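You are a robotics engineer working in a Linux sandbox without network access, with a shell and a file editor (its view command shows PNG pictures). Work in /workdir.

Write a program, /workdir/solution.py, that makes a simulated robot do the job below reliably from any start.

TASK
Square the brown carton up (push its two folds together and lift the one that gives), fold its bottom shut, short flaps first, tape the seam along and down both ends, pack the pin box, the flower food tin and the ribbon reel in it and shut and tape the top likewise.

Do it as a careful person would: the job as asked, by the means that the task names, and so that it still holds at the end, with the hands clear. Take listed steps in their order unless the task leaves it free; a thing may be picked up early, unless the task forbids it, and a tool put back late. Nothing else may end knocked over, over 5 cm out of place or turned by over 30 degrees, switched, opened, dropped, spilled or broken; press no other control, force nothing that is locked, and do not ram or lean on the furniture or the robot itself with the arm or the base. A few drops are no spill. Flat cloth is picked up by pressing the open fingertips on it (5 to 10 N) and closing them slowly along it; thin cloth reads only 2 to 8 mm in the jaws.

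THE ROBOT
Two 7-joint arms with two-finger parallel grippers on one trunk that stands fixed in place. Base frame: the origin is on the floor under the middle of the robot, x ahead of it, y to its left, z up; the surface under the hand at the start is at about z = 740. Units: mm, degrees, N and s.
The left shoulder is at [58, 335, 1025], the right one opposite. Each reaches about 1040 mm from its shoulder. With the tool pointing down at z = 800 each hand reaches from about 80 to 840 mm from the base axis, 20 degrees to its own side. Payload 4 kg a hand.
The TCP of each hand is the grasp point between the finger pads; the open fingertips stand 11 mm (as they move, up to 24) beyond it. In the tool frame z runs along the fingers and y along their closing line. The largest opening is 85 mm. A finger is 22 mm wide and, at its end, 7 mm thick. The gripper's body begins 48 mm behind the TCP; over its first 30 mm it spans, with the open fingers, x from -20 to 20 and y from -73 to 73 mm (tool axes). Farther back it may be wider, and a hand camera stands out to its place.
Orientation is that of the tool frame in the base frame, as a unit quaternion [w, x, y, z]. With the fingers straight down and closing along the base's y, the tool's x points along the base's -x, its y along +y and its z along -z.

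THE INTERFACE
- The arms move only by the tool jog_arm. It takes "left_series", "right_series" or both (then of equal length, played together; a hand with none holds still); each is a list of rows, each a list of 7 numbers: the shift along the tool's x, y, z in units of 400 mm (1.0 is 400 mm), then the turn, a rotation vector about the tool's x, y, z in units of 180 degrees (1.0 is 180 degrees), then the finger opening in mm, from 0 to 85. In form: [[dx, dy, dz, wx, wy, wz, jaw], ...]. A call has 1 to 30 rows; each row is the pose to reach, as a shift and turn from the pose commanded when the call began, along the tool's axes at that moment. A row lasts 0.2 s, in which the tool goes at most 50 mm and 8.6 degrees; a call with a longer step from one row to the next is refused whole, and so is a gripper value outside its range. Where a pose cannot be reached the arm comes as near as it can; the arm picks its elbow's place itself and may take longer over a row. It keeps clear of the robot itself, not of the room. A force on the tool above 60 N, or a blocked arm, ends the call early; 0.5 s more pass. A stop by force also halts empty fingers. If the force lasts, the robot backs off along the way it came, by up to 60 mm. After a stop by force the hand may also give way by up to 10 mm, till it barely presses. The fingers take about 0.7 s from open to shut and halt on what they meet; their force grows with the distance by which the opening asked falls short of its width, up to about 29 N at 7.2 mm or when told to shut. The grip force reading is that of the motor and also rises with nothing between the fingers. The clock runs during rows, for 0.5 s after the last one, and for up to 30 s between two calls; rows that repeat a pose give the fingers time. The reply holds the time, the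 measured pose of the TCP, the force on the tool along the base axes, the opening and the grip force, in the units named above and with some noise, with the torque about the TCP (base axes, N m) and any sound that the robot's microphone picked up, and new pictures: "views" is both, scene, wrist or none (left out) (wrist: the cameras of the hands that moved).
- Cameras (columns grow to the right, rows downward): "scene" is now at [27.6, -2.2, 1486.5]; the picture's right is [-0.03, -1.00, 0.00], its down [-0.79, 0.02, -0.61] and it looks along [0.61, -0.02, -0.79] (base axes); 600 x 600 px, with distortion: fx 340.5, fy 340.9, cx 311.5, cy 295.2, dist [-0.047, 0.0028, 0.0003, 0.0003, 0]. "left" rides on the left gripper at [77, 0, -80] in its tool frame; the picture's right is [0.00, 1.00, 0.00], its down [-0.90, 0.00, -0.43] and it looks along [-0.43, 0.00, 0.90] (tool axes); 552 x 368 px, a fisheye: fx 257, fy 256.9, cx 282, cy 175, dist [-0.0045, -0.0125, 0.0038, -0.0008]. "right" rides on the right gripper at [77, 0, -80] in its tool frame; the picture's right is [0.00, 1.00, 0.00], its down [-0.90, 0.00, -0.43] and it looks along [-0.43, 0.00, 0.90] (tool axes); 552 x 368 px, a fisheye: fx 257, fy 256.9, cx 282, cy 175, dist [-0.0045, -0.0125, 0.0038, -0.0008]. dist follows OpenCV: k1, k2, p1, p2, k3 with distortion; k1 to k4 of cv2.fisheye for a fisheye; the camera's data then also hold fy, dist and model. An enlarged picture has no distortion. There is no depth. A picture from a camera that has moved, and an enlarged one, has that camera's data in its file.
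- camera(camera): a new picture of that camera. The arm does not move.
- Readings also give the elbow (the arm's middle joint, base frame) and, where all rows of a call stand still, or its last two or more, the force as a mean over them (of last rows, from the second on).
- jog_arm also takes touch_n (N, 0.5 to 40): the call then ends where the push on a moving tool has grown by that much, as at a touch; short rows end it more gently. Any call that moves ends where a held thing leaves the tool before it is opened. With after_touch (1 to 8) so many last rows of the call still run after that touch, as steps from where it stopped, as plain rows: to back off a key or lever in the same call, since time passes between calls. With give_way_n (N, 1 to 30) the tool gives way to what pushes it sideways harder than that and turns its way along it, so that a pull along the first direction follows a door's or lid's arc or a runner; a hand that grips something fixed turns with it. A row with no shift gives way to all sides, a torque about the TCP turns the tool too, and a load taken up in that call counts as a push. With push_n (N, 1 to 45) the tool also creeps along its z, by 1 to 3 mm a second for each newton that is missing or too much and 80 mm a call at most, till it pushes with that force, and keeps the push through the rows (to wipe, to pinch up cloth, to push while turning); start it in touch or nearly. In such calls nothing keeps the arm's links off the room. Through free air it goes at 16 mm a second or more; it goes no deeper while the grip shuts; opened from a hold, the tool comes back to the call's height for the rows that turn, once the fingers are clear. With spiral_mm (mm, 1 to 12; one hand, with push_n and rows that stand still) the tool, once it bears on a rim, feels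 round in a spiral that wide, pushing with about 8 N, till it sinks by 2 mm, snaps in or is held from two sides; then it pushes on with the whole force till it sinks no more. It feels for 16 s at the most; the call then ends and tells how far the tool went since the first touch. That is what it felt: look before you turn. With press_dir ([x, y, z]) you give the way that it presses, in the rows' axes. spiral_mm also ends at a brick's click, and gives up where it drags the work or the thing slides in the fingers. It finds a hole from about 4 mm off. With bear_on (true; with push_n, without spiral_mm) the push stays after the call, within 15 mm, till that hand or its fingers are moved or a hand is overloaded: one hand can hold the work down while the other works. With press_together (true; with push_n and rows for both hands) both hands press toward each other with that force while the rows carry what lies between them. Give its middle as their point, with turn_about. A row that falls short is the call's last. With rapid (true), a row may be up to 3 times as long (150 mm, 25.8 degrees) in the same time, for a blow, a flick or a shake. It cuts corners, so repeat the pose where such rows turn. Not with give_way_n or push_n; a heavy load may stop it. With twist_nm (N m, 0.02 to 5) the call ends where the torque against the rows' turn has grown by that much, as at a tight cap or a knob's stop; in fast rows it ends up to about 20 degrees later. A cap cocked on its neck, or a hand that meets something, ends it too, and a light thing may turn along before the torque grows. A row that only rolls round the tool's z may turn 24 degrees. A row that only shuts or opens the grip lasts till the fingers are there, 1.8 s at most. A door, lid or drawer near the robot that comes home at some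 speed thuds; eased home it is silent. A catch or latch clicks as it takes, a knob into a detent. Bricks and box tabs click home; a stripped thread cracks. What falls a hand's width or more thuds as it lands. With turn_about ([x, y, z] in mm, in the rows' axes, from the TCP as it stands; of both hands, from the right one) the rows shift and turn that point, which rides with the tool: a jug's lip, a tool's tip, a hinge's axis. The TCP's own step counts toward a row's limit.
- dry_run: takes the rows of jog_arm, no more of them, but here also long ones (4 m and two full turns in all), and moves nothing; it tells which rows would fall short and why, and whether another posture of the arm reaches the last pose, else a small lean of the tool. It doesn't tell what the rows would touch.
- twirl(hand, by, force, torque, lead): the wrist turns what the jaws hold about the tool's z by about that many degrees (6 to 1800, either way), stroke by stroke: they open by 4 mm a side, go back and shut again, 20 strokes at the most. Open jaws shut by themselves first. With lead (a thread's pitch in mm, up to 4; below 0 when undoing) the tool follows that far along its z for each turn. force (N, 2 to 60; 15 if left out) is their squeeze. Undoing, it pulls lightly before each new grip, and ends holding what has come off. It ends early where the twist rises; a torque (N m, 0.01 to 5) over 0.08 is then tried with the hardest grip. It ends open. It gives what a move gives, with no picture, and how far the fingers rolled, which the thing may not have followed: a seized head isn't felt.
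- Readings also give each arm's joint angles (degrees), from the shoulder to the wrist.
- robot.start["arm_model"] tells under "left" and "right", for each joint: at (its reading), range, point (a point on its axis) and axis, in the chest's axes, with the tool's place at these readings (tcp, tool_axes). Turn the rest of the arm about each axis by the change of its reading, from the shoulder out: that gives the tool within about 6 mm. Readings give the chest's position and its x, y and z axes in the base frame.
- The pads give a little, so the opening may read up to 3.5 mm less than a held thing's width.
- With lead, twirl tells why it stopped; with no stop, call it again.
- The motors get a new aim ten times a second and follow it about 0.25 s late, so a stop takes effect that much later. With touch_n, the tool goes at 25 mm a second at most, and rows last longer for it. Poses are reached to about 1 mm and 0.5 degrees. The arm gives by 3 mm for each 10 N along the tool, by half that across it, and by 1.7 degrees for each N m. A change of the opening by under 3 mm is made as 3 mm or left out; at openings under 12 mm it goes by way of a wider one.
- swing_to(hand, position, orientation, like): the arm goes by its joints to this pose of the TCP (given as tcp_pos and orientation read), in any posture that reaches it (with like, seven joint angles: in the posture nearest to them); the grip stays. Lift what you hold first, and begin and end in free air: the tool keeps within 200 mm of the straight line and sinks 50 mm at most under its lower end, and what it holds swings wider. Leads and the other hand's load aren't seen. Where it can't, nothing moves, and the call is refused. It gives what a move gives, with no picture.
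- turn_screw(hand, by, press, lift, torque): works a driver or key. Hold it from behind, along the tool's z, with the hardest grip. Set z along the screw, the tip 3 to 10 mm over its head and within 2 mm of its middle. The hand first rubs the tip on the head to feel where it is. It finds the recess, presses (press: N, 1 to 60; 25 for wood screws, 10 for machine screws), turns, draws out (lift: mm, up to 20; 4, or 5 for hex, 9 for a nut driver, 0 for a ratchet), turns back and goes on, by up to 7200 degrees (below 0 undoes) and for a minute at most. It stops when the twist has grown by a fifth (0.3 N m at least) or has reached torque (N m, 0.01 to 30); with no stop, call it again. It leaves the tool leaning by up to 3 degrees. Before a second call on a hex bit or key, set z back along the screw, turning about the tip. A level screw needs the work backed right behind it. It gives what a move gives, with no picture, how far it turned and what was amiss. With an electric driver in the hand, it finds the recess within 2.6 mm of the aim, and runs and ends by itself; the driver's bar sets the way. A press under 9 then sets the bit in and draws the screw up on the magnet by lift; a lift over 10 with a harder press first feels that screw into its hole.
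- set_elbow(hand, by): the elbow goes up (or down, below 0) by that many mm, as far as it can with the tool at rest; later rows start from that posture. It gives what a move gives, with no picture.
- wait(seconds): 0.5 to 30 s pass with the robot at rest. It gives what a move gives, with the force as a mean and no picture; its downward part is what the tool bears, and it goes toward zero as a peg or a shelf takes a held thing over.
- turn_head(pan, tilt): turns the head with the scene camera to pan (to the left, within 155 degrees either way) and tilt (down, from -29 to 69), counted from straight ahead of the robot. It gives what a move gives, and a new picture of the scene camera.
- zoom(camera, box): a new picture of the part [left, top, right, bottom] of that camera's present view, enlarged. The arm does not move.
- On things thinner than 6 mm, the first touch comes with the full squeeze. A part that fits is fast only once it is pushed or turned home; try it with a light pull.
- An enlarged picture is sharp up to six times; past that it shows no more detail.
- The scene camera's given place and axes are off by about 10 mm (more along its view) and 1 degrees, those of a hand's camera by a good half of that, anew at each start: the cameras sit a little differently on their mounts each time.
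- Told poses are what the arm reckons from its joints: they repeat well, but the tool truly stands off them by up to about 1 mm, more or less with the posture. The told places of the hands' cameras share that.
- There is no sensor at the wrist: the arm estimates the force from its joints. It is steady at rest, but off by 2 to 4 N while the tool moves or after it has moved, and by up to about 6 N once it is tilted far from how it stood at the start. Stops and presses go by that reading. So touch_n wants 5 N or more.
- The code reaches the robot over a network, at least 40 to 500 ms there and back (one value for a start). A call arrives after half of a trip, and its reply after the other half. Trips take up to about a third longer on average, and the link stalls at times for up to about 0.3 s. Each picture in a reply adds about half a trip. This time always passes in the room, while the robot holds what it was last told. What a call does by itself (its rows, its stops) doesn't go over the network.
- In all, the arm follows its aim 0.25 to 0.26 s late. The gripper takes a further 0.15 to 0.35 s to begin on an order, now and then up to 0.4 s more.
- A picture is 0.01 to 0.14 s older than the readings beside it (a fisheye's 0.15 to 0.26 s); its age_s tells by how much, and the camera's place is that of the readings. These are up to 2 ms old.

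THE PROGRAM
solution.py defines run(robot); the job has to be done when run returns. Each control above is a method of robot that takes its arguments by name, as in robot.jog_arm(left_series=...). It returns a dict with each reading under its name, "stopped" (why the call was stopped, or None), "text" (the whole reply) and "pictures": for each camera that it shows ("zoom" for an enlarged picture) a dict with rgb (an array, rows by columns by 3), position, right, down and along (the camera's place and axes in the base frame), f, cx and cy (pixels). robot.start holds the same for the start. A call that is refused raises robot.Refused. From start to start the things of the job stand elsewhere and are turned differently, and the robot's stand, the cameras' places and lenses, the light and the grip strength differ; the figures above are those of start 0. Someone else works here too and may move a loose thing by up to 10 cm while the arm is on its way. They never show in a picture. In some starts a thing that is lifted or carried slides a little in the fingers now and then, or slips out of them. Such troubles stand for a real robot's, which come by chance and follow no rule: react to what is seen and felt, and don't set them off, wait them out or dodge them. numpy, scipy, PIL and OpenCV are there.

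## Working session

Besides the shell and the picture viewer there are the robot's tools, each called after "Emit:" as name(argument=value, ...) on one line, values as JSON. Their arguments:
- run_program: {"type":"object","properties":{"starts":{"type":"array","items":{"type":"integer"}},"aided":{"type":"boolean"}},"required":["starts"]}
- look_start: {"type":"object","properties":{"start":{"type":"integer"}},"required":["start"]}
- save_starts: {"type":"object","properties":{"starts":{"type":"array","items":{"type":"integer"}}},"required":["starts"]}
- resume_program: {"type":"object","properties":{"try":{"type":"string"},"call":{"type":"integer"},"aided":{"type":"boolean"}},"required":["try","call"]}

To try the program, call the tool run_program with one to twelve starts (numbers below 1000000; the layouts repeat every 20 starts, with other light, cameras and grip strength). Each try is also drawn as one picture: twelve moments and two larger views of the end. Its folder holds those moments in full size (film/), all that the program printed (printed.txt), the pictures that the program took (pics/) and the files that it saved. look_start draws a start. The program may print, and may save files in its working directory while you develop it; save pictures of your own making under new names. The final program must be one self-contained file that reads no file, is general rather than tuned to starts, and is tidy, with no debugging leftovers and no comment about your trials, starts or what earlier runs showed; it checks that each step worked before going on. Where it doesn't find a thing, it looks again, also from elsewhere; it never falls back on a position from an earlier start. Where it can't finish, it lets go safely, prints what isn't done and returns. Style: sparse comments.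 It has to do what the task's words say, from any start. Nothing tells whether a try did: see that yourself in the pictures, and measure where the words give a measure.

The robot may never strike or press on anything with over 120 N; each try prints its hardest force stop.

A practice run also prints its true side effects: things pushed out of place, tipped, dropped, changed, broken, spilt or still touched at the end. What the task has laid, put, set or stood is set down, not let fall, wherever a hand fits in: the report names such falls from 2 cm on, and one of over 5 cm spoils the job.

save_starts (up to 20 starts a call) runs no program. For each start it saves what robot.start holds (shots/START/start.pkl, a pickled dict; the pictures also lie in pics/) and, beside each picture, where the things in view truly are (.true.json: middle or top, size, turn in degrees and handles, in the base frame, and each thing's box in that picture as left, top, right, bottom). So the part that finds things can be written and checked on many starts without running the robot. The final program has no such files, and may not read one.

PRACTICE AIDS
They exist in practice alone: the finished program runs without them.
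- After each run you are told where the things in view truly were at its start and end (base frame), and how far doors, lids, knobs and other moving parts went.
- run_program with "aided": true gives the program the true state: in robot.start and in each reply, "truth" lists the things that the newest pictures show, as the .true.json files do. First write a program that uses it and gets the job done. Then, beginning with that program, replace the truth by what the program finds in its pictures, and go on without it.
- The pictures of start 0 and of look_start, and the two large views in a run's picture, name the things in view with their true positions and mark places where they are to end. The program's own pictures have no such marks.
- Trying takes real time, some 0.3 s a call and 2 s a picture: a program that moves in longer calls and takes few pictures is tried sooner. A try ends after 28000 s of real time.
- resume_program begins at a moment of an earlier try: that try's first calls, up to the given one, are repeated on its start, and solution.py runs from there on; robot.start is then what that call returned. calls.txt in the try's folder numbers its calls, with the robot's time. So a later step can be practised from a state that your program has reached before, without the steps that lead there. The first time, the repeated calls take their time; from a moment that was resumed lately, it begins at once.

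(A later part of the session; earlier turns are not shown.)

```bash
cd /workdir; cat dev/parts/b_models.py; cat dev/parts/c_vision.py
```

```text
# ---------------------------------------------------------------- shapes

PLAIN, CARD, TAPE, RED, BLUE, GREEN, DARK, WHITE = range(8)


class Prism:
    """A convex outline drawn out along z. A model is a list of these."""

    def __init__(self, colour, outline, low, high, origin=np.zeros(3), axes=np.eye(3)):
        self.colour = colour
        a, b = (origin + np.c_[outline, np.full(len(outline), z)] @ axes.T for z in (low, high))
        after = np.roll(np.arange(len(a)), -1)
        self.edges = [*zip(a, a[after]), *zip(b, b[after]), *zip(a, b)]
        sides = unit(np.cross(a[after] - a, axes[:, 2]))
        sides *= np.sign(sides[0] @ (a[0] - a.mean(0)))
        self.normals = np.vstack([sides, -axes[:, 2], axes[:, 2]])
        self.offsets = (self.normals * np.vstack([a, a[0], b[0]])).sum(1)


def rectangle(x0, x1, y0, y1):
    return [(x0, y0), (x1, y0), (x1, y1), (x0, y1)]


def circle(radius, x=0, y=0):
    return [(x + radius * cos(a), y + radius * sin(a)) for a in range(0, 360, 15)]


def link(a, b, radius):
    along = heading(np.subtract(b, a))
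    return [(end[0] + radius * cos(along + turn + k), end[1] + radius * sin(along + turn + k))
            for end, turn in ((b, 0), (a, 180)) for k in (-90, -45, 0, 45, 90)]


# The carton's axes: u along its seams, h from bottom to top, d across; the origin is its middle.
HALF_U, HALF_D, BOARD, FLAP = 100, 70, 3.5, 71
HINGE = {'short': 47, 'long': 51}
BOTTOM, TOP = -1, 1


def carton_model(skew, folds):
    """skew is 90 when it is square; folds holds four flap angles for either end."""
    rise = 2 * HALF_D * vec(cos(skew), 0, sin(skew))
    left, right = vec(-HALF_U, 0, -HALF_D), vec(HALF_U, 0, -HALF_D)
    corners = [left, right, right + rise, left + rise]
    model = []
    for i, kind in enumerate(('long', 'short') * 2):
        a, b = corners[i], corners[(i + 1) % 4]
        along, half = unit(b - a), norm(b - a) / 2
        out = np.cross(Y, along)
        middle = (a + b + out * BOARD) / 2
        wall = rectangle(-half, half, -HINGE[kind], HINGE[kind])
        model.append(Prism(CARD, wall, -BOARD / 2, BOARD / 2, middle, np.c_[along, Y, out]))
        for end in (BOTTOM, TOP):
            way = end * Y * cos(folds[end][i]) - out * sin(folds[end][i])
            model.append(Prism(CARD, rectangle(BOARD - half, half - BOARD, 0, FLAP), -BOARD / 2, BOARD / 2,
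                               middle + end * Y * HINGE[kind], np.c_[along, way, np.cross(along, way)]))
    return model


# The gun's axes: x from handle to nose, z along its roll, upward as it lies on its side plate.
ROLLER, ROLLER_RADIUS = vec(141.5, -50.5, 0), 12
GUN_GRIP, HANDLE_END, GUN_HEIGHT = vec(-48, -17, -1), vec(-116, -17, 0), 29
GUN = [Prism(RED, rectangle(-151, -25, -27, -8), -16, 15),
       Prism(TAPE, circle(54.5, 36.5, 8), -24, 24),
       Prism(RED, circle(37.5, 36.5, 8), -24, 24.5),
       Prism(PLAIN, circle(ROLLER_RADIUS, *ROLLER[:2]), -25, 25)]

CALIBRATION_JAW = 58
FINGERS = [Prism(colour, np.array(outline) * (1, side), -half, half, axes=np.c_[Z, Y, -X])
           for side in (1, -1) for colour, half, outline in (
               (DARK, 18, link((-77.7, 61.8), (-30.4, 54.6), 5.7)),
               (DARK, 19, link((-75.6, 13.1), (-24, 36.1), 6)),
               (DARK, 13, [(-36, 48.4), (-24.4, 52.5), (-21, 42.9), (-33.6, 39.8)]),
               (DARK, 7, rectangle(-30, 13, 36, 42.5)),
               (PLAIN, 11, rectangle(-18.6, 19.7, 28.5, 36)),
               (DARK, 15, [(-77, 0), (-77, 40), (-49.6, 18), (-47.5, 15), (-47.5, 0)]))]


class Thing:
    """Something on the table. discs are (x, y, radius, height) in its own axes and cover it."""
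    least_score = 0.8

    def __init__(self, name, colour, model, height, discs, symmetry):
        self.name, self.colour, self.model, self.symmetry = name, colour, model, symmetry
        self.height, self.discs = height, np.array(discs, float)
        self.place = Place(vec(0, 0, TABLE + height / 2), np.eye(3))
        self.packed = False

    def middle(self):
        return self.place.p

    def radius(self):
        return (norm(self.discs[:, :2]) + self.discs[:, 2]).max()

    def rests(self):
        """The ways in which it may lie on the table."""
        return [self.place]

    def posts(self):
        """Upright cylinders (x, y, radius, top) that the hands have to keep clear of."""
        feet = self.place.p + self.discs[:, :2] @ self.place.R[:, :2].T
        return np.c_[feet[:, :2], self.discs[:, 2], TABLE + self.discs[:, 3]]


class Carton(Thing):
    least_score = 0.55

    def __init__(self):
        super().__init__('carton', CARD, None, 2 * (HALF_D + BOARD), [], 180)
        self.skew, self.squared, self.folds = 2, False, {BOTTOM: [0] * 4, TOP: [0] * 4}
        self.reshape()

    def reshape(self):
        self.model = carton_model(self.skew, self.folds)

    def middle(self):
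        return self.place.p + self.place.R @ vec(cos(self.skew), 0, sin(self.skew) - 1) * HALF_D

    def radius(self):
        return 165 + 45 * cos(self.skew)

    def posts(self):
        marks = np.vstack([np.linspace(a, b, 12) for prism in self.model for a, b in prism.edges[:4]])
        marks = self.place.p + marks @ self.place.R.T
        return np.c_[marks[:, :2], np.full(len(marks), 6), marks[:, 2] + BOARD]

    def extent(self, way):
        """How far the squared carton reaches from its middle in this direction."""
        u, h, d = way @ self.place.R
        ends = BOARD / 2 if min(self.folds[TOP if h > 0 else BOTTOM]) > 80 else FLAP - 0.5
        return abs(u) * (HALF_U + BOARD) + abs(h) * (HINGE['long'] + ends) + abs(d) * (HALF_D + BOARD)

    def rests(self):
        if not self.squared:
            return [self.place]
        turns = [rot(Z, yaw) @ R for R in (np.eye(3), rot(Y, 90)) for yaw in (0, 180)] + [rot(X, 90), rot(X, -90)]
        return [Place(at_height(self.place.p, TABLE + self.extent(-self.place.R @ R[2])), R) for R in turns]

    def seam(self):
        """The way along the seam toward the robot."""
        return toward(self.place.R[:, 0], -X)


class Gun(Thing):
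    least_score = 0.7

    def __init__(self):
        plate = [(137, -57), (143, -49), (126, -26), (77, 12), (-37, 23), (-42, -33), (101, -46)]
        discs = [(36, 8, 55, 58), (105, -35, 28, 54), (141, -50, 14, 55), (-15, 5, 30, 4)]
        discs += [(x, -17, 13, 45) for x in range(-142, -20, 15)]
        super().__init__('tape gun', RED, GUN + [Prism(PLAIN, plate, -29, -27)], 2 * GUN_HEIGHT, discs, 360)

    def rests(self):
        return [Place(Z * (TABLE + GUN_HEIGHT), np.eye(3)), Place(Z * (TABLE + 27), rot(Y, -4) @ rot(X, 180))]


def leaflet():
    sheet = Prism(WHITE, rectangle(-210, 210, 0, 282), -1, 0, -Z * 132, frame(Z * sin(20) - X * cos(20), -Y))
    discs = [(x, y, 10, 3 * x + 15) for x in (10, 35, 60, 85) for y in range(-200, 201, 20)]
    return Thing('leaflet', WHITE, [sheet], 264, discs, 360)


def goods():
    """Each thing to pack, its width in the jaws, and how it goes in.

    It is lowered and then slid along the seam, to stations counted from the carton's middle away from the
    robot. The hand's camera faces the same way (1) or back (-1), and the wrist leans toward it.
    """
    box = [Prism(BLUE, rectangle(-40, 40, -25, 25), -14, 14)]
    reel = [Prism(RED, circle(26.5), -15, 15)]
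    tin = [Prism(GREEN, circle(24.5), -20, 20), Prism(PLAIN, circle(25.7), 10, 19.5)]
    halves = [(x, 0, 32, 28) for x in (-17, 17)]
    return {Thing('pin box', BLUE, box, 28, halves, 180): Stowing(50, -50, -59, 1, (15, 22)),
            Thing('ribbon reel', RED, reel, 30, [(0, 0, 27, 30)], 0): Stowing(54, 64, 72, -1, (22, 28)),
            Thing('flower food tin', GREEN, tin, 40, [(0, 0, 26, 40)], 0): Stowing(52, 12, 12, 1, (-12, -25))}


TABLE_EDGE = [Prism(CARD, rectangle(0, 2, -400, 400), -30, 0)]


def gaps(points, posts):
    """Distance from each point to each post."""
    aside = norm(points[..., None, :2] - posts[:, :2]) - posts[:, 2]
    return np.hypot(np.maximum(aside, 0), np.maximum(points[..., None, 2] - posts[:, 3], 0))


def clearance(pose, posts):
    half = pose.jaw / 2
    balls = np.array([ball for s in (1, -1) for ball in (
        (0, s * (half + 5), 12, 11), (0, s * (half + 7), -8, 11), (0, s * (half + 22), -30, 15),
        (0, s * 56, -72, 17), (55, s * 25, -143, 27))] + [
        (79, 0, -92, 23), (-35, 0, -98, 22), (0, 0, -90, 40), (0, 0, -160, 47), (0, 0, -235, 47), (0, 0, -310, 50)])
    return (gaps(pose.p + balls[:, :3] @ pose.R.T, posts) - balls[:, 3:]).min()


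def stretch(hand, pose):
    """The share of the arm's length that the pose takes."""
    return norm(pose.p - pose.R[:, 2] * 310 - vec(58, SIDE[hand] * 335, 1025)) / 725


# ---------------------------------------------------------------- finding things in pictures

def cast(model, eye, rays):
    """Depth, face normal and colour of what each ray meets first."""
    depth, normal, colour = np.full(len(rays), 1e6), np.zeros_like(rays), np.full(len(rays), PLAIN)
    for prism in model:
        slope = rays @ prism.normals.T + 1e-12
        reach = (prism.offsets - prism.normals @ eye) / slope
        enter = np.where(slope < 0, reach, -np.inf)
        near = enter.max(1)
        hit = (near < np.where(slope > 0, reach, np.inf).min(1)) & (near < depth)
        depth[hit], normal[hit], colour[hit] = near[hit], prism.normals[enter.argmax(1)[hit]], prism.colour
    return depth, normal, colour


def visible_edges(model, eye, spacing):
    """Points on the edges that show from eye, the way across each, and the colours on both sides."""
    a, b = np.array([edge for prism in model for edge in prism.edges]).transpose(1, 0, 2)
    counts = np.maximum(1, norm(b - a) / spacing).astype(int)
    share = np.concatenate([(np.arange(n) + 0.5) / n for n in counts])
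    along = np.repeat(b - a, counts, 0)
    points = np.repeat(a, counts, 0) + along * share[:, None]
    across = unit(np.cross(along, points - eye))
    (d1, n1, c1), (d2, n2, c2) = (cast(model, eye, unit(points + across * k - eye)) for k in (0.6, -0.6))
    differ = (c1 != c2) | (abs(d1 - d2) > 12) | ((n1 * n2).sum(1) < 0.9)
    keep = differ & (abs(np.minimum(d1, d2) - norm(points - eye)) < 3.5)
    return points[keep], across[keep], c1[keep], c2[keep]


def ramp(value, none, full):
    return np.clip((value - none) / (full - none), 0, 1)


def blurred(image, sigma):
    return cv2.GaussianBlur(image, (0, 0), sigma)


def gradient(image):
    return np.stack([cv2.Sobel(image, -1, 1, 0), cv2.Sobel(image, -1, 0, 1)], -1) / 8


class Picture:
    """An enlarged picture. white is the table's colour; mount corrects the camera's given pose."""

    def __init__(self, shot, white=None, mount=np.zeros(6)):
        axes = np.column_stack([shot['right'], shot['down'], shot['along']])
        self.eye = np.array(shot['position']) + axes @ mount[:3]
        self.axes = axes @ turned(np.radians(mount[3:]))
        self.f, self.centre = shot['f'], vec(shot['cx'], shot['cy'])
        rgb = blurred(shot['rgb'].astype(np.float32), 0.8) + 2
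        self.rgb = rgb / np.float32(np.median(rgb) if white is None else white)
        self.fields = {}

    def project(self, points):
        local = (points - self.eye) @ self.axes
        return self.centre + self.f * local[..., :2] / local[..., 2:]

    def sample(self, image, points):
        """The image's values at rows of points."""
        return cv2.remap(image, self.project(points).astype(np.float32), None, cv2.INTER_LINEAR)

    def mask(self, colour):
        r, g, b = self.rgb.transpose(2, 0, 1)
        light = (r + g + b) / 3
        warm, purple = (r - b) / (3 * light), (r - 2 * g + b) / (3 * light)
        ramps = {CARD: ((warm, .06, .13), (purple, .18, .1)),
                 TAPE: ((warm, .24, .32), (purple, .18, .1)),
                 RED: ((purple, .1, .22),),
                 BLUE: ((warm, -.1, -.2),),
                 GREEN: ((purple, -.1, -.22),),
                 DARK: ((light, .62, .45),),
                 WHITE: ((light, 1.1, 1.4),)}[colour]
        return np.prod([ramp(*arguments) for arguments in ramps], 0)

    def field(self, colour, sigma):
        """The slope of a colour's mask or, for PLAIN, the doubled direction of any edge."""
        key = colour, round(sigma, 1)
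        if key not in self.fields:
            if colour != PLAIN:
                self.fields[key] = gradient(blurred(self.mask(colour), sigma)) * (2.5 * sigma)
            else:
                slope = gradient(np.log(self.rgb))
                gx, gy = slope[..., 0], slope[..., 1]
                scale = blurred((gx * gx + gy * gy).sum(2), 3) + 0.02 ** 2
                doubled = np.dstack([(gx * gx - gy * gy).sum(2), (2 * gx * gy).sum(2)]) / scale[..., None]
                self.fields[key] = blurred(doubled, sigma) * (0.4 * sigma)
        return self.fields[key]

    def agreement(self, model, place, blur):
        """Points on the model's edges, and a function that tells how well they match the picture at some shifts."""
        points, across, outer, inner = visible_edges(model, (self.eye - place.p) @ place.R, max(3, 2 * blur - 2))
        points, across = points @ place.R.T + place.p, across @ place.R.T
        nx, ny = unit(self.project(points + across) - self.project(points)).T
        sigma = max(1.2, blur * self.f / norm(place.p - self.eye))
        weights = {PLAIN: np.c_[nx * nx - ny * ny, 2 * nx * ny] / len(points)}
        borders = max(1, np.sum(outer != inner))
        for colour in {*outer, *inner} - {PLAIN}:
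            sign = (outer == colour) * 1.0 - (inner == colour)
            weights[colour] = np.c_[nx, ny] * sign[:, None] * min(1, blur / 3) / borders

        def match(marks, shifts=np.zeros((1, 3))):
            marks, shifts = (np.float32(v @ self.axes).T for v in (marks - self.eye, shifts))
            x, y, z = np.ascontiguousarray(marks)[:, None] + np.ascontiguousarray(shifts)[..., None]
            pixels = [k / z * np.float32(self.f) + np.float32(centre) for k, centre in zip((x, y), self.centre)]
            return sum(cv2.remap(self.field(colour, sigma), *pixels, cv2.INTER_LINEAR).reshape(len(z), -1)
                       @ np.float32(weight).ravel() for colour, weight in weights.items())
        return points, match

    def score(self, model, place):
        points, match = self.agreement(model, place, 2)
        return match(points)[0]

    def fit(self, model, place, reach, turn, plane=np.eye(3), finest=0.3):
        """Slide and turn the model in a plane, coarse to fine, till its edges lie on the picture's."""
        step = np.clip(reach / 6, 2, 9)
        while step > finest:
            points, match = self.agreement(model, place, step * 0.8)
            middle = points.mean(0)
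            notch = np.degrees(step / norm(points - middle).max())
            shifts = step * np.arange(-(reach // step), reach // step + 1)
            shifts = np.dstack(np.meshgrid(shifts, shifts)).reshape(-1, 2) @ plane[:, :2].T
            options = []
            for degrees in notch * np.arange(-(turn // notch), turn // notch + 1):
                R = rot(plane[:, 2], degrees)
                scores = match((points - middle) @ R.T + middle, shifts)
                options.append((scores.max(), R, shifts[scores.argmax()]))
            _, R, shift = max(options, key=lambda option: option[0])
            place = Place(middle + R @ (place.p - middle) + shift, R @ place.R)
            reach, turn, step = step * 1.25, min(turn, notch * 1.25), step / 2.5
        return place

    def best(self, model, places):
        return max(places, key=lambda place: self.score(model, place))

    def search(self, thing, rest):
        """The likeliest place of a thing anywhere in the picture, lying as it does at rest."""
        offset, radius = rest.R @ thing.place.R.T @ (thing.place.p - thing.middle()), thing.radius()
        grid = np.meshgrid(np.arange(280, 900, 5.), np.arange(-750, 450, 5.), rest.p[2] - offset[2])
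        grid = np.stack(grid, -1)[:, :, 0]
        mask = self.sample(self.mask(thing.colour), grid)
        size = radius / 15 if thing.colour == CARD else 4
        blobs = blurred(mask, size) - blurred(mask, 2 * size)
        peaks = np.flatnonzero(blobs == ndimage.maximum_filter(blobs, 15))
        places = []
        for seed in grid.reshape(-1, 3)[peaks[np.argsort(-blobs.flat[peaks])[:4 if thing.colour == CARD else 6]]]:
            for yaw in range(0, max(thing.symmetry, 1), 60):
                start = Place(seed + rot(Z, yaw) @ offset, rot(Z, yaw) @ rest.R)
                places.append(self.fit(thing.model, start, min(radius * 0.7, 110), min(thing.symmetry, 33), finest=2))
        return self.fit(thing.model, self.best(thing.model, places), 8, min(thing.symmetry, 4))


class Eyes:
    def __init__(self, robot):
        self.robot = robot
        self.scene = robot.turn_head(pan=-10, tilt=50)['pictures']['scene']
        self.white, self.mount = None, np.zeros(6)

    def shot(self, centre, radius):
        view = centre - self.scene['position']
        depth = view @ self.scene['along']
        size = self.scene['rgb'].shape[0]
        half = np.clip(self.scene['f'] * radius * norm(view) / depth ** 2, size / 12, size / 2)
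        middle = vec(self.scene['cx'], self.scene['cy'])
        middle += self.scene['f'] * vec(view @ self.scene['right'], view @ self.scene['down']) / depth
        corner = np.clip(middle - half, 0, size - 2 * half).astype(int)
        box = [*corner.tolist(), *(corner + int(2 * half)).tolist()]
        return self.robot.zoom(camera='scene', box=box)['pictures']['zoom']

    def look(self, centre, radius):
        return Picture(self.shot(centre, radius), self.white, self.mount)

    def look_from(self, hand):
        return Picture(self.robot.zoom(camera=hand, box=[112, 5, 452, 345])['pictures']['zoom'], self.white)

    def overview(self):
        """The whole work place; the commonest colour on the table sets the white."""
        shot = self.shot(vec(560, -130, TABLE + 60), 480)
        grid = np.stack(np.meshgrid(np.arange(430, 720, 4.), np.arange(-620, 260, 4.), TABLE), -1)[:, :, 0]
        picture = Picture(shot, 1, self.mount)
        colours = picture.sample(picture.rgb, grid).reshape(-1, 3)
        colours = colours[colours.all(1)]
        tints = colours / colours.sum(1, keepdims=True)
        near = np.ones(len(tints), bool)
        for spread in (0.05, 0.03, 0.02):
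            near = norm(tints - np.median(tints[near], 0)) < spread
        self.white = np.median(colours[near], 0)
        return Picture(shot, self.white, self.mount)

    def calibrate(self, views):
        """Correct the scene camera's pose by pictures of the fingers at known poses. Returns the misfit in mm."""
        for reach, turn in ((50, 4), (12, 2), (4, 1)):
            marks = []
            for shot, poses in views:
                picture = Picture(shot, None, self.mount)
                for pose in poses:
                    seen = picture.fit(FINGERS, Place(pose.p, pose.R), reach, turn, frame(pose.p - picture.eye, Y))
                    ray = unit(seen.p - 35 * seen.R[:, 2] - picture.eye) @ picture.axes
                    marks.append((ray, pose.p - 35 * pose.R[:, 2]))
            rays, points = map(np.array, zip(*marks))
            axes = np.column_stack([self.scene[key] for key in ('right', 'down', 'along')])

            def misfit(mount):
                local = ((points - self.scene['position']) @ axes - mount[:3]) @ turned(np.radians(mount[3:]))
                return np.cross(local, rays)

            self.mount = least_squares(lambda mount: np.r_[misfit(mount).ravel(), mount / (25, 25, 40, 2, 2, 2)],
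                                       self.mount, loss='soft_l1').x
        return np.sort(norm(misfit(self.mount)))[-2]
```

```bash
cd /workdir; ls runs | tail -20; head -c 5000 runs/062_start46/moves.txt; echo; cat runs/062_start46/log.txt | head -30; head -8 runs/062_start45/moves.txt
```

```text
051_start37
051_start38
052_start24
052_start38
053_start38
054_start38
055_start38
056_start38
057_start38
058_start38
059_start38
060_start38
061_start2
061_start24
062_start24
062_start41
062_start45
062_start46
062_start49
062_start51
[7.2] calibrate:797>fly:634 | l15 [440 40 1100] F[-1.2 2.8 0.2] M[23 -9 1] w58.5 q[16 30 26 122 -92 99 -163] | r15 [440 -260 1100] F[0.9 -0.4 0.6] M[6 25 7] w58.5 q[-85 64 -95 115 -9 42 131]
[9.6] calibrate:797>fly:634 | l8 [580 40 880] F[-1.8 1.2 1.3] M[36 -26 20] w58.5 q[6 68 13 91 -97 97 -160] | r8 [580 -261 880] F[3.1 -0.2 1.3] M[-12 16 56] w58.5 q[-61 90 -74 90 2 48 145]
[11.7] calibrate:797>fly:634 | l7 [400 40 880] F[0.1 1.4 0.7] M[36 -20 -10] w58.5 q[7 64 13 126 -92 98 -140] | r7 [399 -260 880] F[2.5 -0.2 0.8] M[11 21 42] w58.1 q[-80 83 -68 121 3 38 139]
[16.0] park:787>fly:634 | l20 [406 95 913] F[-1.2 0.2 1.5] M[35 -27 -6] w58.5 q[16 49 36 129 -84 97 -176] | r20 [406 -300 917] F[0.4 -0.5 -0.2] M[16 11 1] w58.5 q[-78 60 -66 118 -8 44 118] !! left hand out of reach, approached as far as the arm can: row 4 (row 4: joint 7 at its end (1 is at the shoulder); short by 7.0 mm and 3.0 degrees)
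[16.8] let_go:1553>grip:655 | l1 [406 94 913] F[-1.5 0.6 1.7] M[37 -27 -5] w58.5 q[16 49 35 129 -84 97 -176]
[17.6] let_go:1553>grip:655 | r1 [406 -300 917] F[0.4 0.4 -0.1] M[7 8 0] w58.5 q[-78 60 -66 118 -8 44 118]
[19.0] attempt:1593>let_go:1556 | l9 [404 105 935] F[-0.3 0.8 2.2] M[43 -31 -14] w58.5 q[28 56 60 129 -83 118 -176] | r9 [404 -308 957] F[1.8 -1. 0.2] M[7 13 17] w58.5 q[-81 55 -70 116 -10 50 116] !! left hand out of reach, approached as far as the arm can: row 3 (row 3: joint 6, 7 at its end (1 is at the shoulder); short by 18.0 mm and 0.0 degrees)
[20.1] attempt:1593>let_go:1559 | l2 [404 120 935] F[-0.2 0.3 0.3] M[23 -39 4] w58.5 q[24 54 56 128 -81 115 -175] | r2 [404 -380 957] F[2.3 0.6 1. ] M[-14 32 38] w58.1 q[-85 57 -67 107 -7 62 118]
[20.9] park:787>fly:634 | l16 [404 122 937] F[0.2 0.7 0.8] M[31 -26 -4] w58.5 q[26 55 60 128 -81 117 -175] | r16 [406 -385 962] F[1.3 -0.1 1.1] M[-8 19 17] w58.1 q[-84 52 -66 106 -8 63 112] !! left hand out of reach, approached as far as the arm can: row 1 (row 1: joint 6, 7 at its end (1 is at the shoulder); short by 13.0 mm and 6.0 degrees)
[21.7] let_go:1553>grip:655 | l1 [404 123 936] F[0.1 0.3 2. ] M[47 -29 -5] w58.5 q[26 56 60 128 -81 117 -175]
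[22.5] let_go:1553>grip:655 | r1 [406 -385 963] F[0.8 0.4 2.1] M[-22 16 12] w58.5 q[-84 52 -66 106 -8 63 112]
[23.5] attempt:1593>let_go:1556 | l7 [402 134 950] F[0.5 1.4 -0.1] M[11 -12 -19] w58.5 q[24 53 61 128 -78 117 -176] | r7 [404 -393 985] F[1.1 0.6 2.7] M[-22 8 6] w58.5 q[-86 50 -67 104 -9 67 112] !! left hand out of reach, approached as far as the arm can: row 2 (row 2: joint 6, 7 at its end (1 is at the shoulder); short by 10.0 mm and 0.0 degrees)
[24.3] attempt:1593>let_go:1559 | l1 [402 134 950] F[0.5 1.6 -0.2] M[9 -12 -19] w58.5 q[24 53 61 128 -78 117 -176] | r1 [404 -393 985] F[1.4 0.6 2.7] M[-22 11 10] w58.5 q[-86 51 -67 104 -9 67 112]
[25.1] park:787>fly:634 | l16 [401 136 950] F[0.5 1.3 0.3] M[17 -17 -15] w58.5 q[24 53 61 128 -78 117 -175] | r16 [406 -398 989] F[1.9 -0.5 2. ] M[-9 26 29] w58.5 q[-84 47 -65 103 -9 68 107] !! left hand out of reach, approached as far as the arm can: row 1 (row 1: joint 6, 7 at its end (1 is at the shoulder); short by 14.0 mm and 7.0 degrees)
[25.9] let_go:1553>grip:655 | l1 [401 136 950] F[0.5 1. 0.3] M[19 -19 -12] w58.5 q[24 53 61 128 -78 117 -175]
[26.7] let_go:1553>grip:655 | r1 [406 -398 989] F[1.9 -0.6 2. ] M[-9 25 28] w58.5 q[-84 47 -66 103 -9 68 107]
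[27.6] attempt:1593>let_go:1556 | l7 [398 147 962] F[-1.6 0.4 0.5] M[20 -22 3] w58.5 q[23 51 62 128 -75 118 -175] | r7 [404 -405 1008] F[0.8 -0.6 0.5] M[2 8 6] w58.5 q[-86 46 -66 101 -10 71 106] !! left hand out of reach, approached as far as the arm can: row 2 (row 2: joint 6, 7 at its end (1 is at the shoulder); short by 10.0 mm and 0.0 degrees)
[28.4] attempt:1593>let_go:1559 | l1 [398 147 962] F[-1.7 0.7 0.7] M[20 -23 5] w58.5 q[23 51 62 128 -75 118 -175] | r1 [404 -405 1008] F[0.7 -0.4 0.5] M[-1 10 4] w58.5 q[-86 46 -66 101 -10 71 106]
[29.3] park:787>fly:634 | l16 [398 148 962] F[-1.4 1. 1.6] M[30 -29 4] w58.5 q[23 51 62 128 -75 118 -175] | r16 [406 -409 1010] F[1.4 0. 0.3] M[1 25 15] w58.5 q[-84 43 -65 100 -10 72 101] !! left hand out of reach, approached as far as the arm can: row 1 (row 1: joint 6, 7 at its end (1 is at the shoulder); short by 13.0 mm and 7.0 degrees)
[30.2] let_go:1553>grip:655 | l1 [398 148 962] F[-1.2 1.1 1.5] M[30 -29 1] w58.5 q[23 51 62 128 -75 118 -175]
[31.0] let_go:1553>grip:655 | r1 [407 -408 1011] F[1.2 0.2 0.5] M[-4 19 9] w58.5 q[-84 42 -65 100 -10 72 101]
[32.0] attempt:1596>let_go:1556 | l6 [397 159 971] F[-0.7 1.9 -0.6] M[-4 -30 -11] w58.5 q[21 50 63 128 -73 118 -176] | r6 [405 -416 1028] F[0.7 -0.8 1.6] M[-3 3 7] w58.5 q[-85 42 -66 98 -11 75 101] !! left hand out of reach, approached as far as the arm can: row 2 (row 2: joint 6, 7 at its end (1 is at the shoulder); short by 15.0 mm and 0.0 degrees)
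[32.8] attempt:1596>let_go:1559 | l1 [397 159 970] F[-0.7 1.9 -0.6] M[-3 -32 -11] w58.5 q[21 50 63 128 -73 118 -176] | r1 [405 -415 1027] F[0.7 -0.7 1.6] M[-3 4 6] w58.5 q[-85 42 -66 98
== 0 calibrate the camera  t=1.3 real=0
  mount [-4.7  1.3  7.7  0.2  0.4 -0.6]
== 1 find the things  t=11.7 real=19
   ![16] ['fly:634'] left hand out of reach, approached as far as the arm can: row 4 (row 4: joint 7 at its end (1 is at the shoulder); short by 7.0 mm and 3.0 degrees)
   !! [16.0] ('a pose is out of reach',) @ attempt:1596 > survey:803 > park:787 > fly:634 > move:620 > play:603
Trying to find the things: a pose is out of reach
   ![19] ['let_go:1556'] left hand out of reach, approached as far as the arm can: row 3 (row 3: joint 6, 7 at its end (1 is at the shoulder); short by 18.0 mm and 0.0 degrees)
   !! [19.0] ('a pose is out of reach',) @ attempt:1593 > let_go:1556 > move:620 > play:603
   ![21] ['fly:634'] left hand out of reach, approached as far as the arm can: row 1 (row 1: joint 6, 7 at its end (1 is at the shoulder); short by 13.0 mm and 6.0 degrees)
   !! [20.9] ('a pose is out of reach',) @ attempt:1593 > let_go:1563 > park:787 > fly:634 > move:620 > play:603
Trying to find the things: a pose is out of reach
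   ![24] ['let_go:1556'] left hand out of reach, approached as far as the arm can: row 2 (row 2: joint 6, 7 at its end (1 is at the shoulder); short by 10.0 mm and 0.0 degrees)
   !! [23.5] ('a pose is out of reach',) @ attempt:1593 > let_go:1556 > move:620 > play:603
   ![25] ['fly:634'] left hand out of reach, approached as far as the arm can: row 1 (row 1: joint 6, 7 at its end (1 is at the shoulder); short by 14.0 mm and 7.0 degrees)
   !! [25.1] ('a pose is out of reach',) @ attempt:1593 > let_go:1563 > park:787 > fly:634 > move:620 > play:603
Trying to find the things: a pose is out of reach
   ![28] ['let_go:1556'] left hand out of reach, approached as far as the arm can: row 2 (row 2: joint 6, 7 at its end (1 is at the shoulder); short by 10.0 mm and 0.0 degrees)
   !! [27.6] ('a pose is out of reach',) @ attempt:1593 > let_go:1556 > move:620 > play:603
   ![29] ['fly:634'] left hand out of reach, approached as far as the arm can: row 1 (row 1: joint 6, 7 at its end (1 is at the shoulder); short by 13.0 mm and 7.0 degrees)
   !! [29.3] ('a pose is out of reach',) @ attempt:1593 > let_go:1563 > park:787 > fly:634 > move:620 > play:603
Trying to find the things: a pose is out of reach
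Not done: step 1 find the things
   ![32] ['let_go:1556'] left hand out of reach, approached as far as the arm can: row 2 (row 2: joint 6, 7 at its end (1 is at the shoulder); short by 15.0 mm and 0.0 degrees)
   !! [32.0] ('a pose is out of reach',) @ attempt:1596 > let_go:1556 > move:620 > play:603
   ![34] ['fly:634'] left hand out of reach, approached as far as the arm can: row 1 (row 1: joint 6, 7 at its end (1 is at the shoulder); short by 12.0 mm and 7.0 degrees)
   !! [33.6] ('a pose is out of reach',) @ attempt:1596 > let_go:1563 > park:787 > fly:634 > move:620 > play:603
Trying to let go: a pose is out of reach
   ![36] ['let_go:1556'] left hand out of reach, approached as far as the arm can: row 2 (row 2: joint 6, 7 at its end (1 is at the shoulder); short by 14.0 mm and 0.0 degrees)
   !! [36.2] ('a pose is out of reach',) @ attempt:1593 > let_go:1556 > move:620 > play:603
   ![38] ['fly:634'] left hand out of reach, approached as far as the arm can: row 1 (row 1: joint 6, 7 at its end (1 is at the shoulder); short by 12.0 mm and 7.0 degrees)
[4.8] calibrate:797>fly:634 | l15 [440 40 1100] F[0.5 0.3 -3.2] M[-59 23 -12] w58.3 q[-50 72 -90 120 -32 17 154] | r15 [440 -260 1101] F[3.8 -1.4 -3.5] M[40 -15 64] w58.3 q[-85 57 -88 115 -23 46 145]
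[7.1] calibrate:797>fly:634 | l8 [580 40 880] F[1.7 -1.8 -3.7] M[-50 33 -17] w58.3 q[-38 98 -74 89 -10 36 155] | r8 [580 -260 880] F[2.1 -1.7 -2.1] M[9 -20 66] w58.3 q[-59 85 -65 90 -11 49 155]
[9.2] calibrate:797>fly:634 | l7 [400 40 880] F[0.5 -2.4 -3.2] M[-41 26 4] w58.3 q[-50 102 -70 124 -9 11 153] | r7 [400 -260 880] F[3.5 -2.1 -2. ] M[28 -10 68] w58.3 q[-77 77 -61 121 -11 38 154]
[16.4] park:787>fly:634 | l20 [430 340 1061] F[0.6 -0.6 0.2] M[-4 10 1] w58.3 q[-26 10 -29 94 5 77 -4] | r20 [430 -460 1060] F[0.2 -0.8 1.4] M[1 5 -3] w58.3 q[-40 14 -26 90 6 78 14]
[36.0] stand_by:907>fly:634 | l12 [541 89 963] F[2. -1.3 0. ] M[25 29 1] w58.3 q[21 35 -9 73 6 72 -121] | r12 [542 -450 963] F[1.2 0.4 2.3] M[-4 6 12] w58.3 q[-18 30 -7 83 4 68 -79]
[37.7] drag:958>fly:634 | l5 [510 -46 844] F[1.2 -2. 1.5] M[21 19 -17] w0.0 q[26 45 -14 81 1 48 -127] | r5 [572 -316 848] F[1.5 -0.8 0.9] M[-3 15 18] w0.0 q[-13 41 -12 89 -6 52 -83]
[39.8] arrange:924>drag:962 | l2 [510 -46 781] F[0.8 -0.9 0. ] M[19 -3 11] w0.0 q[27 50 -13 84 1 40 -126] | r2 [572 -316 784] F[2.6 -2. 0.4] M[33 34 13] w0.0 q[-13 47 -12 91 -4 44 -82]
[41.3] arrange:924>drag:963 | l4 [510 -46 774] F[-0.9 0.6 8.1] M[28 5 13] w0.0 q[27 51 -13 84 1 39 -126] | r4 [573 -316 778] F[0.4 0.2 8.7] M[-7 40 23] w0.0 q[-13 48 -12 91 -4 43 -82]
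```

```bash
cd /workdir; tail -40 runs/062_start41/log.txt; grep -n "" runs/062_start41/moves.txt | awk -F'[][]' '$2>735' | cut -c1-260 | head -70; ls runs/062_start41 | tail -40
```

```text
== 11 fold the short top flaps  t=624.4 real=993
  [629] z53 0.98 carton [ 513.6 -136.2  792.8] yaw 177.7 skew 87 ERR [-0.6  0.1  0.8] [ 0. -0. -0.] true skew 87 folds 90/89/90/89 0/0/0/0 
  [645] z54 1.27 carton [ 509.4 -139.1  792.8] yaw 89.9 skew 87 ERR [-0.3  0.2  0.8] [-0.  -0.  -0.1] true skew 87 folds 90/89/?/89 0/0/0/0 
  [652] z55 1.27 carton [ 509.4 -139.1  792.8] yaw 89.9 skew 87 ERR [-0.3  0.2  0.8] [-0.  -0.  -0.1] true skew 87 folds ?/89/90/89 0/0/0/0 
  [676] z56 1.37 carton [ 510.  -138.7  792.8] yaw 89.9 skew 87 ERR [-0.8  0.6  0.8] [-0.  -0.  -0.1] true skew 87 folds 90/?/90/89 0/90/0/89 
   folds [90, 87]
  [676] z56 1.40 carton [ 510.  -139.1  792.8] yaw 89.9 skew 87 ERR [-0.8  0.3  0.8] [-0.  -0.  -0.1] true skew 87 folds 90/?/90/89 0/90/0/89 
== 12 fold the long top flaps  t=675.5 real=1087
  [684] z57 1.13 carton [ 510.4 -139.1  792.8] yaw 89.9 skew 87 ERR [-0.4  0.3  0.8] [-0.  -0.  -0.1] true skew 87 folds 90/?/90/89 0/90/0/89 
  [699] z58 1.31 carton [ 513.6 -134.   792.8] yaw -170.0 skew 87 ERR [-1.4  0.2  0.8] [ 0.  -0.   0.1] true skew 87 folds 90/?/90/89 0/90/0/89 
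  [708] z59 1.32 carton [ 513.6 -134.   792.8] yaw -170.0 skew 87 ERR [-1.4  0.2  0.8] [ 0.  -0.   0.1] true skew 87 folds 90/89/90/? 0/90/0/89 
  [722] z60 1.33 carton [ 513.7 -133.5  792.8] yaw -170.2 skew 87 ERR [-1.3  0.7  0.8] [ 0. -0. -0.] true skew 87 folds 90/89/90/? 45/90/44/89 
   folds [45, 45]
  [722] z60 1.37 carton [ 513.3 -133.8  792.8] yaw -170.1 skew 87 ERR [-1.6  0.5  0.8] [ 0.  -0.   0.1] true skew 87 folds 90/89/90/? 45/90/44/89 
== 13 tape the top  t=722.1 real=1177
  [731] z61 1.20 tape gun [ 581.9 -470.2  769. ] yaw 24.6 ERR [-0.1  0.8  0. ] 0.6 
   !! [749.0] ('it slipped out of the fingers',) @ attempt:1596 > tape:1450 > right_gun:1329 > move:620 > play:594
Trying to tape the top: it slipped out of the fingers
  [758] z63 1.28 carton [ 514.  -121.   792.8] yaw -166.3 skew 87 ERR [0.3 0.4 0.8] [ 0.  -0.  -0.2] folds 90/?/?/? 45/90/44/89 
  [758] z64 1.05 tape gun [ 557.8 -259.8  769. ] yaw -157.2 ERR [ 0.8 -0.8  0. ] 0.8 
  [782] z65 1.03 tape gun [ 557.8 -259.8  769. ] yaw -157.2 ERR [ 0.8 -0.8  0. ] 0.8 
   ![786] ['grip_gun:1255'] stopped in row 4 (right hand): the force on the tool changed by as much as was asked; the commanded pose now lies on the row's line, as far along as the tool got
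   !! [786.1] ('the fingers met the tape gun',) @ attempt:1596 > tape:1448 > take_gun:1293 > grip_gun:1256
Trying to tape the top: the fingers met the tape gun
   resync right [-1.1  2.9  1.2] [3.3 0.3] ['let_go', 'park', 'fly']
  [801] z67 1.29 carton [ 513.7 -120.4  792.8] yaw -166.0 skew 87 ERR [-0.1 -0.1  0.8] [ 0.  -0.   0.1] folds 90/?/?/? 45/90/44/89 
  [801] z68 1.06 tape gun [ 557.8 -259.6  769. ] yaw -157.2 ERR [ 0.8 -0.6  0. ] 0.8 
  [820] z69 1.04 tape gun [ 557.8 -259.6  769. ] yaw -157.2 ERR [ 0.8 -0.6  0. ] 0.8 
   ![824] ['grip_gun:1255'] stopped in row 5 (right hand): the force on the tool changed by as much as was asked; the commanded pose now lies on the row's line, as far along as the tool got
   !! [824.3] ('the fingers met the tape gun',) @ attempt:1596 > tape:1448 > take_gun:1293 > grip_gun:1256
Trying to tape the top: the fingers met the tape gun
   resync right [-0.7  2.3  1.2] [2.7 0.4] ['let_go', 'park', 'fly']
  [839] z71 1.30 carton [ 513.7 -119.9  792.8] yaw -165.7 skew 87 ERR [0.6 0.7 0.8] [ 0.  -0.  -0.2] folds 90/?/?/? 45/90/44/89 
  [839] z72 1.07 tape gun [ 557.8 -259.6  769. ] yaw -157.2 ERR [ 0.8 -0.6  0. ] 0.8 
  [858] z73 1.05 tape gun [ 557.8 -259.6  769. ] yaw -157.2 ERR [ 0.8 -0.6  0. ] 0.8 
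   ![862] ['grip_gun:1255'] stopped in row 5 (right hand): the force on the tool changed by as much as was asked; the commanded pose now lies on the row's line, as far along as the tool got
   !! [861.6] ('the fingers met the tape gun',) @ attempt:1596 > tape:1448 > take_gun:1293 > grip_gun:1256
Trying to tape the top: the fingers met the tape gun
Not done: step 13 tape the top
   resync right [0.2 2.2 2.4] [3.3 0.4] ['let_go', 'park', 'fly']
254:[736.1] take_gun:1293>grip_gun:1255 | r13 [545 -506 768] F[2.4 2.4 -0.9] M[-2 22 -21] w50.4 q[-43 55 -40 90 43 52 11]
255:[737.9] grip_gun:1257>grip:655 | r1 [546 -506 768] F[2.8 2.9 -0.6] M[-29 0 -36] w22.0 q[-43 55 -40 90 43 52 11]
256:[739.6] tape:1448>take_gun:1294 | r5 [545 -506 883] F[-0.1 1.3 -6.8] M[-42 5 -32] w22.0 q[-45 46 -46 84 35 66 17]
257:[742.9] tape:1448>take_gun:1295 | r12 [500 -339 883] F[2.6 0.6 -5.8] M[7 41 -21] w22.0 q[-29 36 -43 101 28 55 -24]
258:[747.3] tape:1448>take_gun:1296 | r18 [500 -339 940] F[1.1 1.2 -4.7] M[40 16 -20] w22.0 q[-12 25 -16 97 8 59 -110]
259:[749.0] tape:1450>right_gun:1329 | r7 [500 -340 1037] F[4.7 3.7 -2.5] M[-6 23 4] w0.0 q[-46 24 -29 94 -28 70 -75] !! stopped in row 6 (right hand): the held thing left the tool; the commanded pose is now the measured one
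260:[749.9] let_go:1553>grip:655 | l1 [510 136 960] F[0.7 -1.1 0.2] M[26 18 20] w0.0 q[-14 52 -78 83 50 85 16] | (r F[4.1 3.7 -1.8])
261:[750.8] let_go:1553>grip:655 | r1 [500 -340 1036] F[4.1 3.6 -1.8] M[-18 15 -2] w0.0 q[-46 24 -29 94 -28 71 -75]
262:[752.8] attempt:1593>let_go:1556 | l6 [510 135 1060] F[1.1 0.2 -1.8] M[-15 16 3] w0.0 q[-12 46 -81 70 45 97 22] | r6 [500 -339 1060] F[1.8 2.9 -2.1] M[-3 -9 -3] w0.0 q[-46 23 -29 91 -28 74 -77]
263:[753.9] attempt:1593>let_go:1559 | l2 [510 135 1060] F[0.8 0.1 -1.3] M[-13 11 5] w0.0 q[-12 46 -81 70 45 97 22] | r2 [500 -380 1060] F[3.4 2.8 -1.7] M[3 41 -7] w0.0 q[-49 25 -27 87 -27 78 -74]
264:[757.6] park:787>fly:634 | l15 [430 340 1060] F[0. -2. -0.8] M[23 -7 15] w0.0 q[-55 25 -78 93 25 83 -26] | r15 [430 -460 1060] F[1.8 1.3 -1.4] M[15 21 -22] w0.0 q[-52 16 -43 90 11 79 8]
265:[776.1] stand_by:907>fly:634 | l6 [511 148 960] F[0. -1.5 -0.6] M[22 -10 7] w0.0 q[-11 41 -60 84 36 76 -52] | r6 [510 -392 960] F[2.4 -1.4 -1.1] M[32 16 -34] w0.0 q[-34 30 -40 91 20 67 -10]
266:[782.2] approach:895>fly:634 | r27 [596 -225 898] F[2.2 0.8 -2.6] M[24 10 -33] w50.4 q[-21 62 -77 76 59 85 152]
267:[784.5] take_gun:1293>grip_gun:1254 | r2 [595 -225 833] F[2.6 1.4 -2.3] M[-24 26 -8] w50.4 q[-21 67 -74 80 64 79 149]
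268:[786.1] take_gun:1293>grip_gun:1255 | r13 [596 -226 825] F[0.1 0. 1. ] M[18 -12 -30] w50.4 q[-21 67 -73 81 64 78 149] !! stopped in row 4 (right hand): the force on the tool changed by as much as was asked; the commanded pose now lies on the row's line, as
269:[787.7] let_go:1553>grip:655 | l1 [511 148 960] F[-0.1 -1.2 -0.9] M[17 -9 10] w0.0 q[-11 41 -60 84 36 76 -52]
270:[788.6] let_go:1553>grip:655 | r1 [595 -226 825] F[0.7 -1.2 -0.5] M[37 -18 -33] w50.4 q[-21 67 -73 81 64 78 149]
271:[792.0] attempt:1593>let_go:1556 | l13 [511 148 1060] F[0.2 -1.1 -0.5] M[17 11 8] w0.0 q[-10 37 -63 71 32 90 -47] | r13 [595 -224 1060] F[1.2 -0.6 -0.7] M[42 7 -17] w50.4 q[-16 52 -81 56 53 104 161]
272:[793.5] attempt:1593>let_go:1559 | l4 [511 148 1060] F[0.7 -0.5 -0.3] M[5 20 20] w0.0 q[-10 37 -63 71 32 90 -47] | r4 [595 -378 1061] F[0.6 1.9 -1. ] M[-8 -2 -29] w50.4 q[-34 52 -83 58 54 104 176]
273:[799.6] park:787>fly:634 | l27 [430 339 1059] F[0.3 -1.2 0.3] M[25 -6 2] w0.0 q[-54 24 -76 93 24 82 -24] | r27 [429 -457 1061] F[3.3 1.7 -1.3] M[-19 38 -32] w50.4 q[-54 16 -47 90 12 79 6]
274:[800.9] park:787>fly:637 | r3 [429 -457 1061] F[3.1 1.5 -1.1] M[-16 33 -31] w50.4 q[-54 16 -47 90 12 79 6]
275:[814.4] stand_by:907>fly:634 | l6 [511 149 960] F[0.8 -1.6 -0.8] M[24 20 12] w0.0 q[-11 41 -59 84 35 75 -51] | r6 [510 -391 960] F[1.1 -0.4 -0.7] M[19 2 -31] w50.4 q[-35 30 -43 91 22 67 -12]
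276:[820.5] approach:895>fly:634 | r27 [596 -226 898] F[1.4 2.5 -1.4] M[5 -9 -36] w50.4 q[-21 63 -79 76 61 86 152]
277:[822.6] take_gun:1293>grip_gun:1254 | r2 [596 -226 833] F[-0.1 1.2 -0.6] M[4 -20 -25] w50.4 q[-21 68 -76 80 66 81 148]
278:[824.3] take_gun:1293>grip_gun:1255 | r13 [596 -227 824] F[2.1 0.5 -1. ] M[23 12 -19] w50.4 q[-22 69 -75 81 66 79 148] !! stopped in row 5 (right hand): the force on the tool changed by as much as was asked; the commanded pose now lies on the row's line, a
279:[826.0] let_go:1553>grip:655 | l1 [510 148 960] F[1.8 -0.9 -0.2] M[14 39 6] w0.0 q[-11 41 -59 84 35 75 -51]
280:[826.8] let_go:1553>grip:655 | r1 [596 -227 824] F[1. -0.6 1.7] M[42 -11 -9] w50.4 q[-22 69 -75 81 66 80 148]
281:[830.2] attempt:1593>let_go:1556 | l13 [511 148 1060] F[0.2 -1.3 -1.2] M[30 6 -3] w0.0 q[-10 36 -62 71 31 90 -47] | r13 [596 -224 1060] F[1.4 0.3 -2.9] M[24 -5 -52] w50.4 q[-16 52 -82 56 54 105 160]
282:[831.7] attempt:1593>let_go:1559 | l4 [511 148 1059] F[-0.5 -1. -1.4] M[17 1 3] w0.0 q[-10 36 -62 71 31 90 -47] | r4 [596 -378 1060] F[1.2 -0.2 -5.1] M[10 9 -11] w50.4 q[-34 53 -86 58 56 105 175]
283:[837.8] park:787>fly:634 | l27 [431 339 1060] F[0.5 -0.9 1. ] M[14 3 14] w0.0 q[-54 23 -74 93 22 82 -23] | r27 [429 -458 1061] F[2.9 1.4 -1.4] M[-15 35 -25] w50.4 q[-56 17 -50 90 14 79 5]
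284:[839.1] park:787>fly:637 | r3 [429 -458 1061] F[3.1 1.5 -1.5] M[-17 37 -24] w50.4 q[-56 18 -50 90 14 79 5]
285:[851.6] stand_by:907>fly:634 | l6 [510 148 959] F[0.8 -0.9 0. ] M[16 24 17] w0.0 q[-10 40 -58 84 35 75 -51] | r6 [511 -391 960] F[2.9 0.8 -1.7] M[16 15 -30] w50.4 q[-36 31 -45 91 24 68 -14]
286:[857.7] approach:895>fly:634 | r27 [596 -226 898] F[1.4 0.4 -2.3] M[18 6 -31] w50.4 q[-21 64 -80 76 63 88 150]
287:[860.0] take_gun:1293>grip_gun:1254 | r2 [596 -226 833] F[2.1 1.9 -1.2] M[-9 9 -12] w50.4 q[-22 69 -77 81 67 82 148]
288:[861.6] take_gun:1293>grip_gun:1255 | r13 [596 -226 824] F[0.7 1.7 1.8] M[-28 -8 -23] w50.4 q[-22 69 -76 82 67 80 147] !! stopped in row 5 (right hand): the force on the tool changed by as much as was asked; the commanded pose now lies on the row's line, a
289:[862.5] let_go:1553>grip:655 | l1 [510 148 960] F[0.8 -0.9 -0.6] M[11 26 16] w0.0 q[-11 40 -58 84 35 75 -50]
290:[863.4] let_go:1553>grip:655 | r1 [596 -226 824] F[1.6 0.5 0.6] M[-8 8 -24] w50.4 q[-22 69 -76 81 67 80 147]
291:[866.7] attempt:1596>let_go:1556 | l13 [510 148 1060] F[1.2 -1.4 0.3] M[9 25 5] w0.0 q[-10 36 -61 71 30 89 -46] | r13 [596 -224 1060] F[1.8 2.7 -0.8] M[-23 12 -41] w50.4 q[-16 53 -83 56 55 105 160]
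292:[868.2] attempt:1596>let_go:1559 | l4 [510 148 1060] F[0.5 -0.8 -0.5] M[-1 20 17] w0.0 q[-10 36 -61 71 30 89 -46] | r4 [596 -379 1061] F[2. 1.3 -0.6] M[9 30 -29] w50.4 q[-34 54 -86 58 56 105 174]
293:[874.3] park:787>fly:634 | l27 [430 339 1060] F[0.9 -0.8 -0.3] M[11 8 23] w0.0 q[-54 22 -73 93 21 81 -21] | r27 [430 -458 1062] F[2.8 1.6 -2.9] M[5 26 -31] w50.4 q[-58 18 -52 89 15 80 4]
294:[875.6] park:787>fly:637 | r3 [430 -458 1062] F[2.8 2.1 -3.3] M[-3 27 -25] w50.4 q[-58 18 -52 89 15 80 4]
z34.pkl
z35.pkl
z36.pkl
z37.pkl
z38.pkl
z39.pkl
z40.pkl
z41.pkl
z42.pkl
z43.pkl
z44.pkl
z45.pkl
z46.pkl
z47.pkl
z48.pkl
z49.pkl
z50.pkl
z51.pkl
z52.pkl
z53.pkl
z54.pkl
z55.pkl
z56.pkl
z57.pkl
z58.pkl
z59.pkl
z60.pkl
z61.pkl
z62.pkl
z63.pkl
z64.pkl
z65.pkl
z66.pkl
z67.pkl
z68.pkl
z69.pkl
z70.pkl
z71.pkl
z72.pkl
z73.pkl
```

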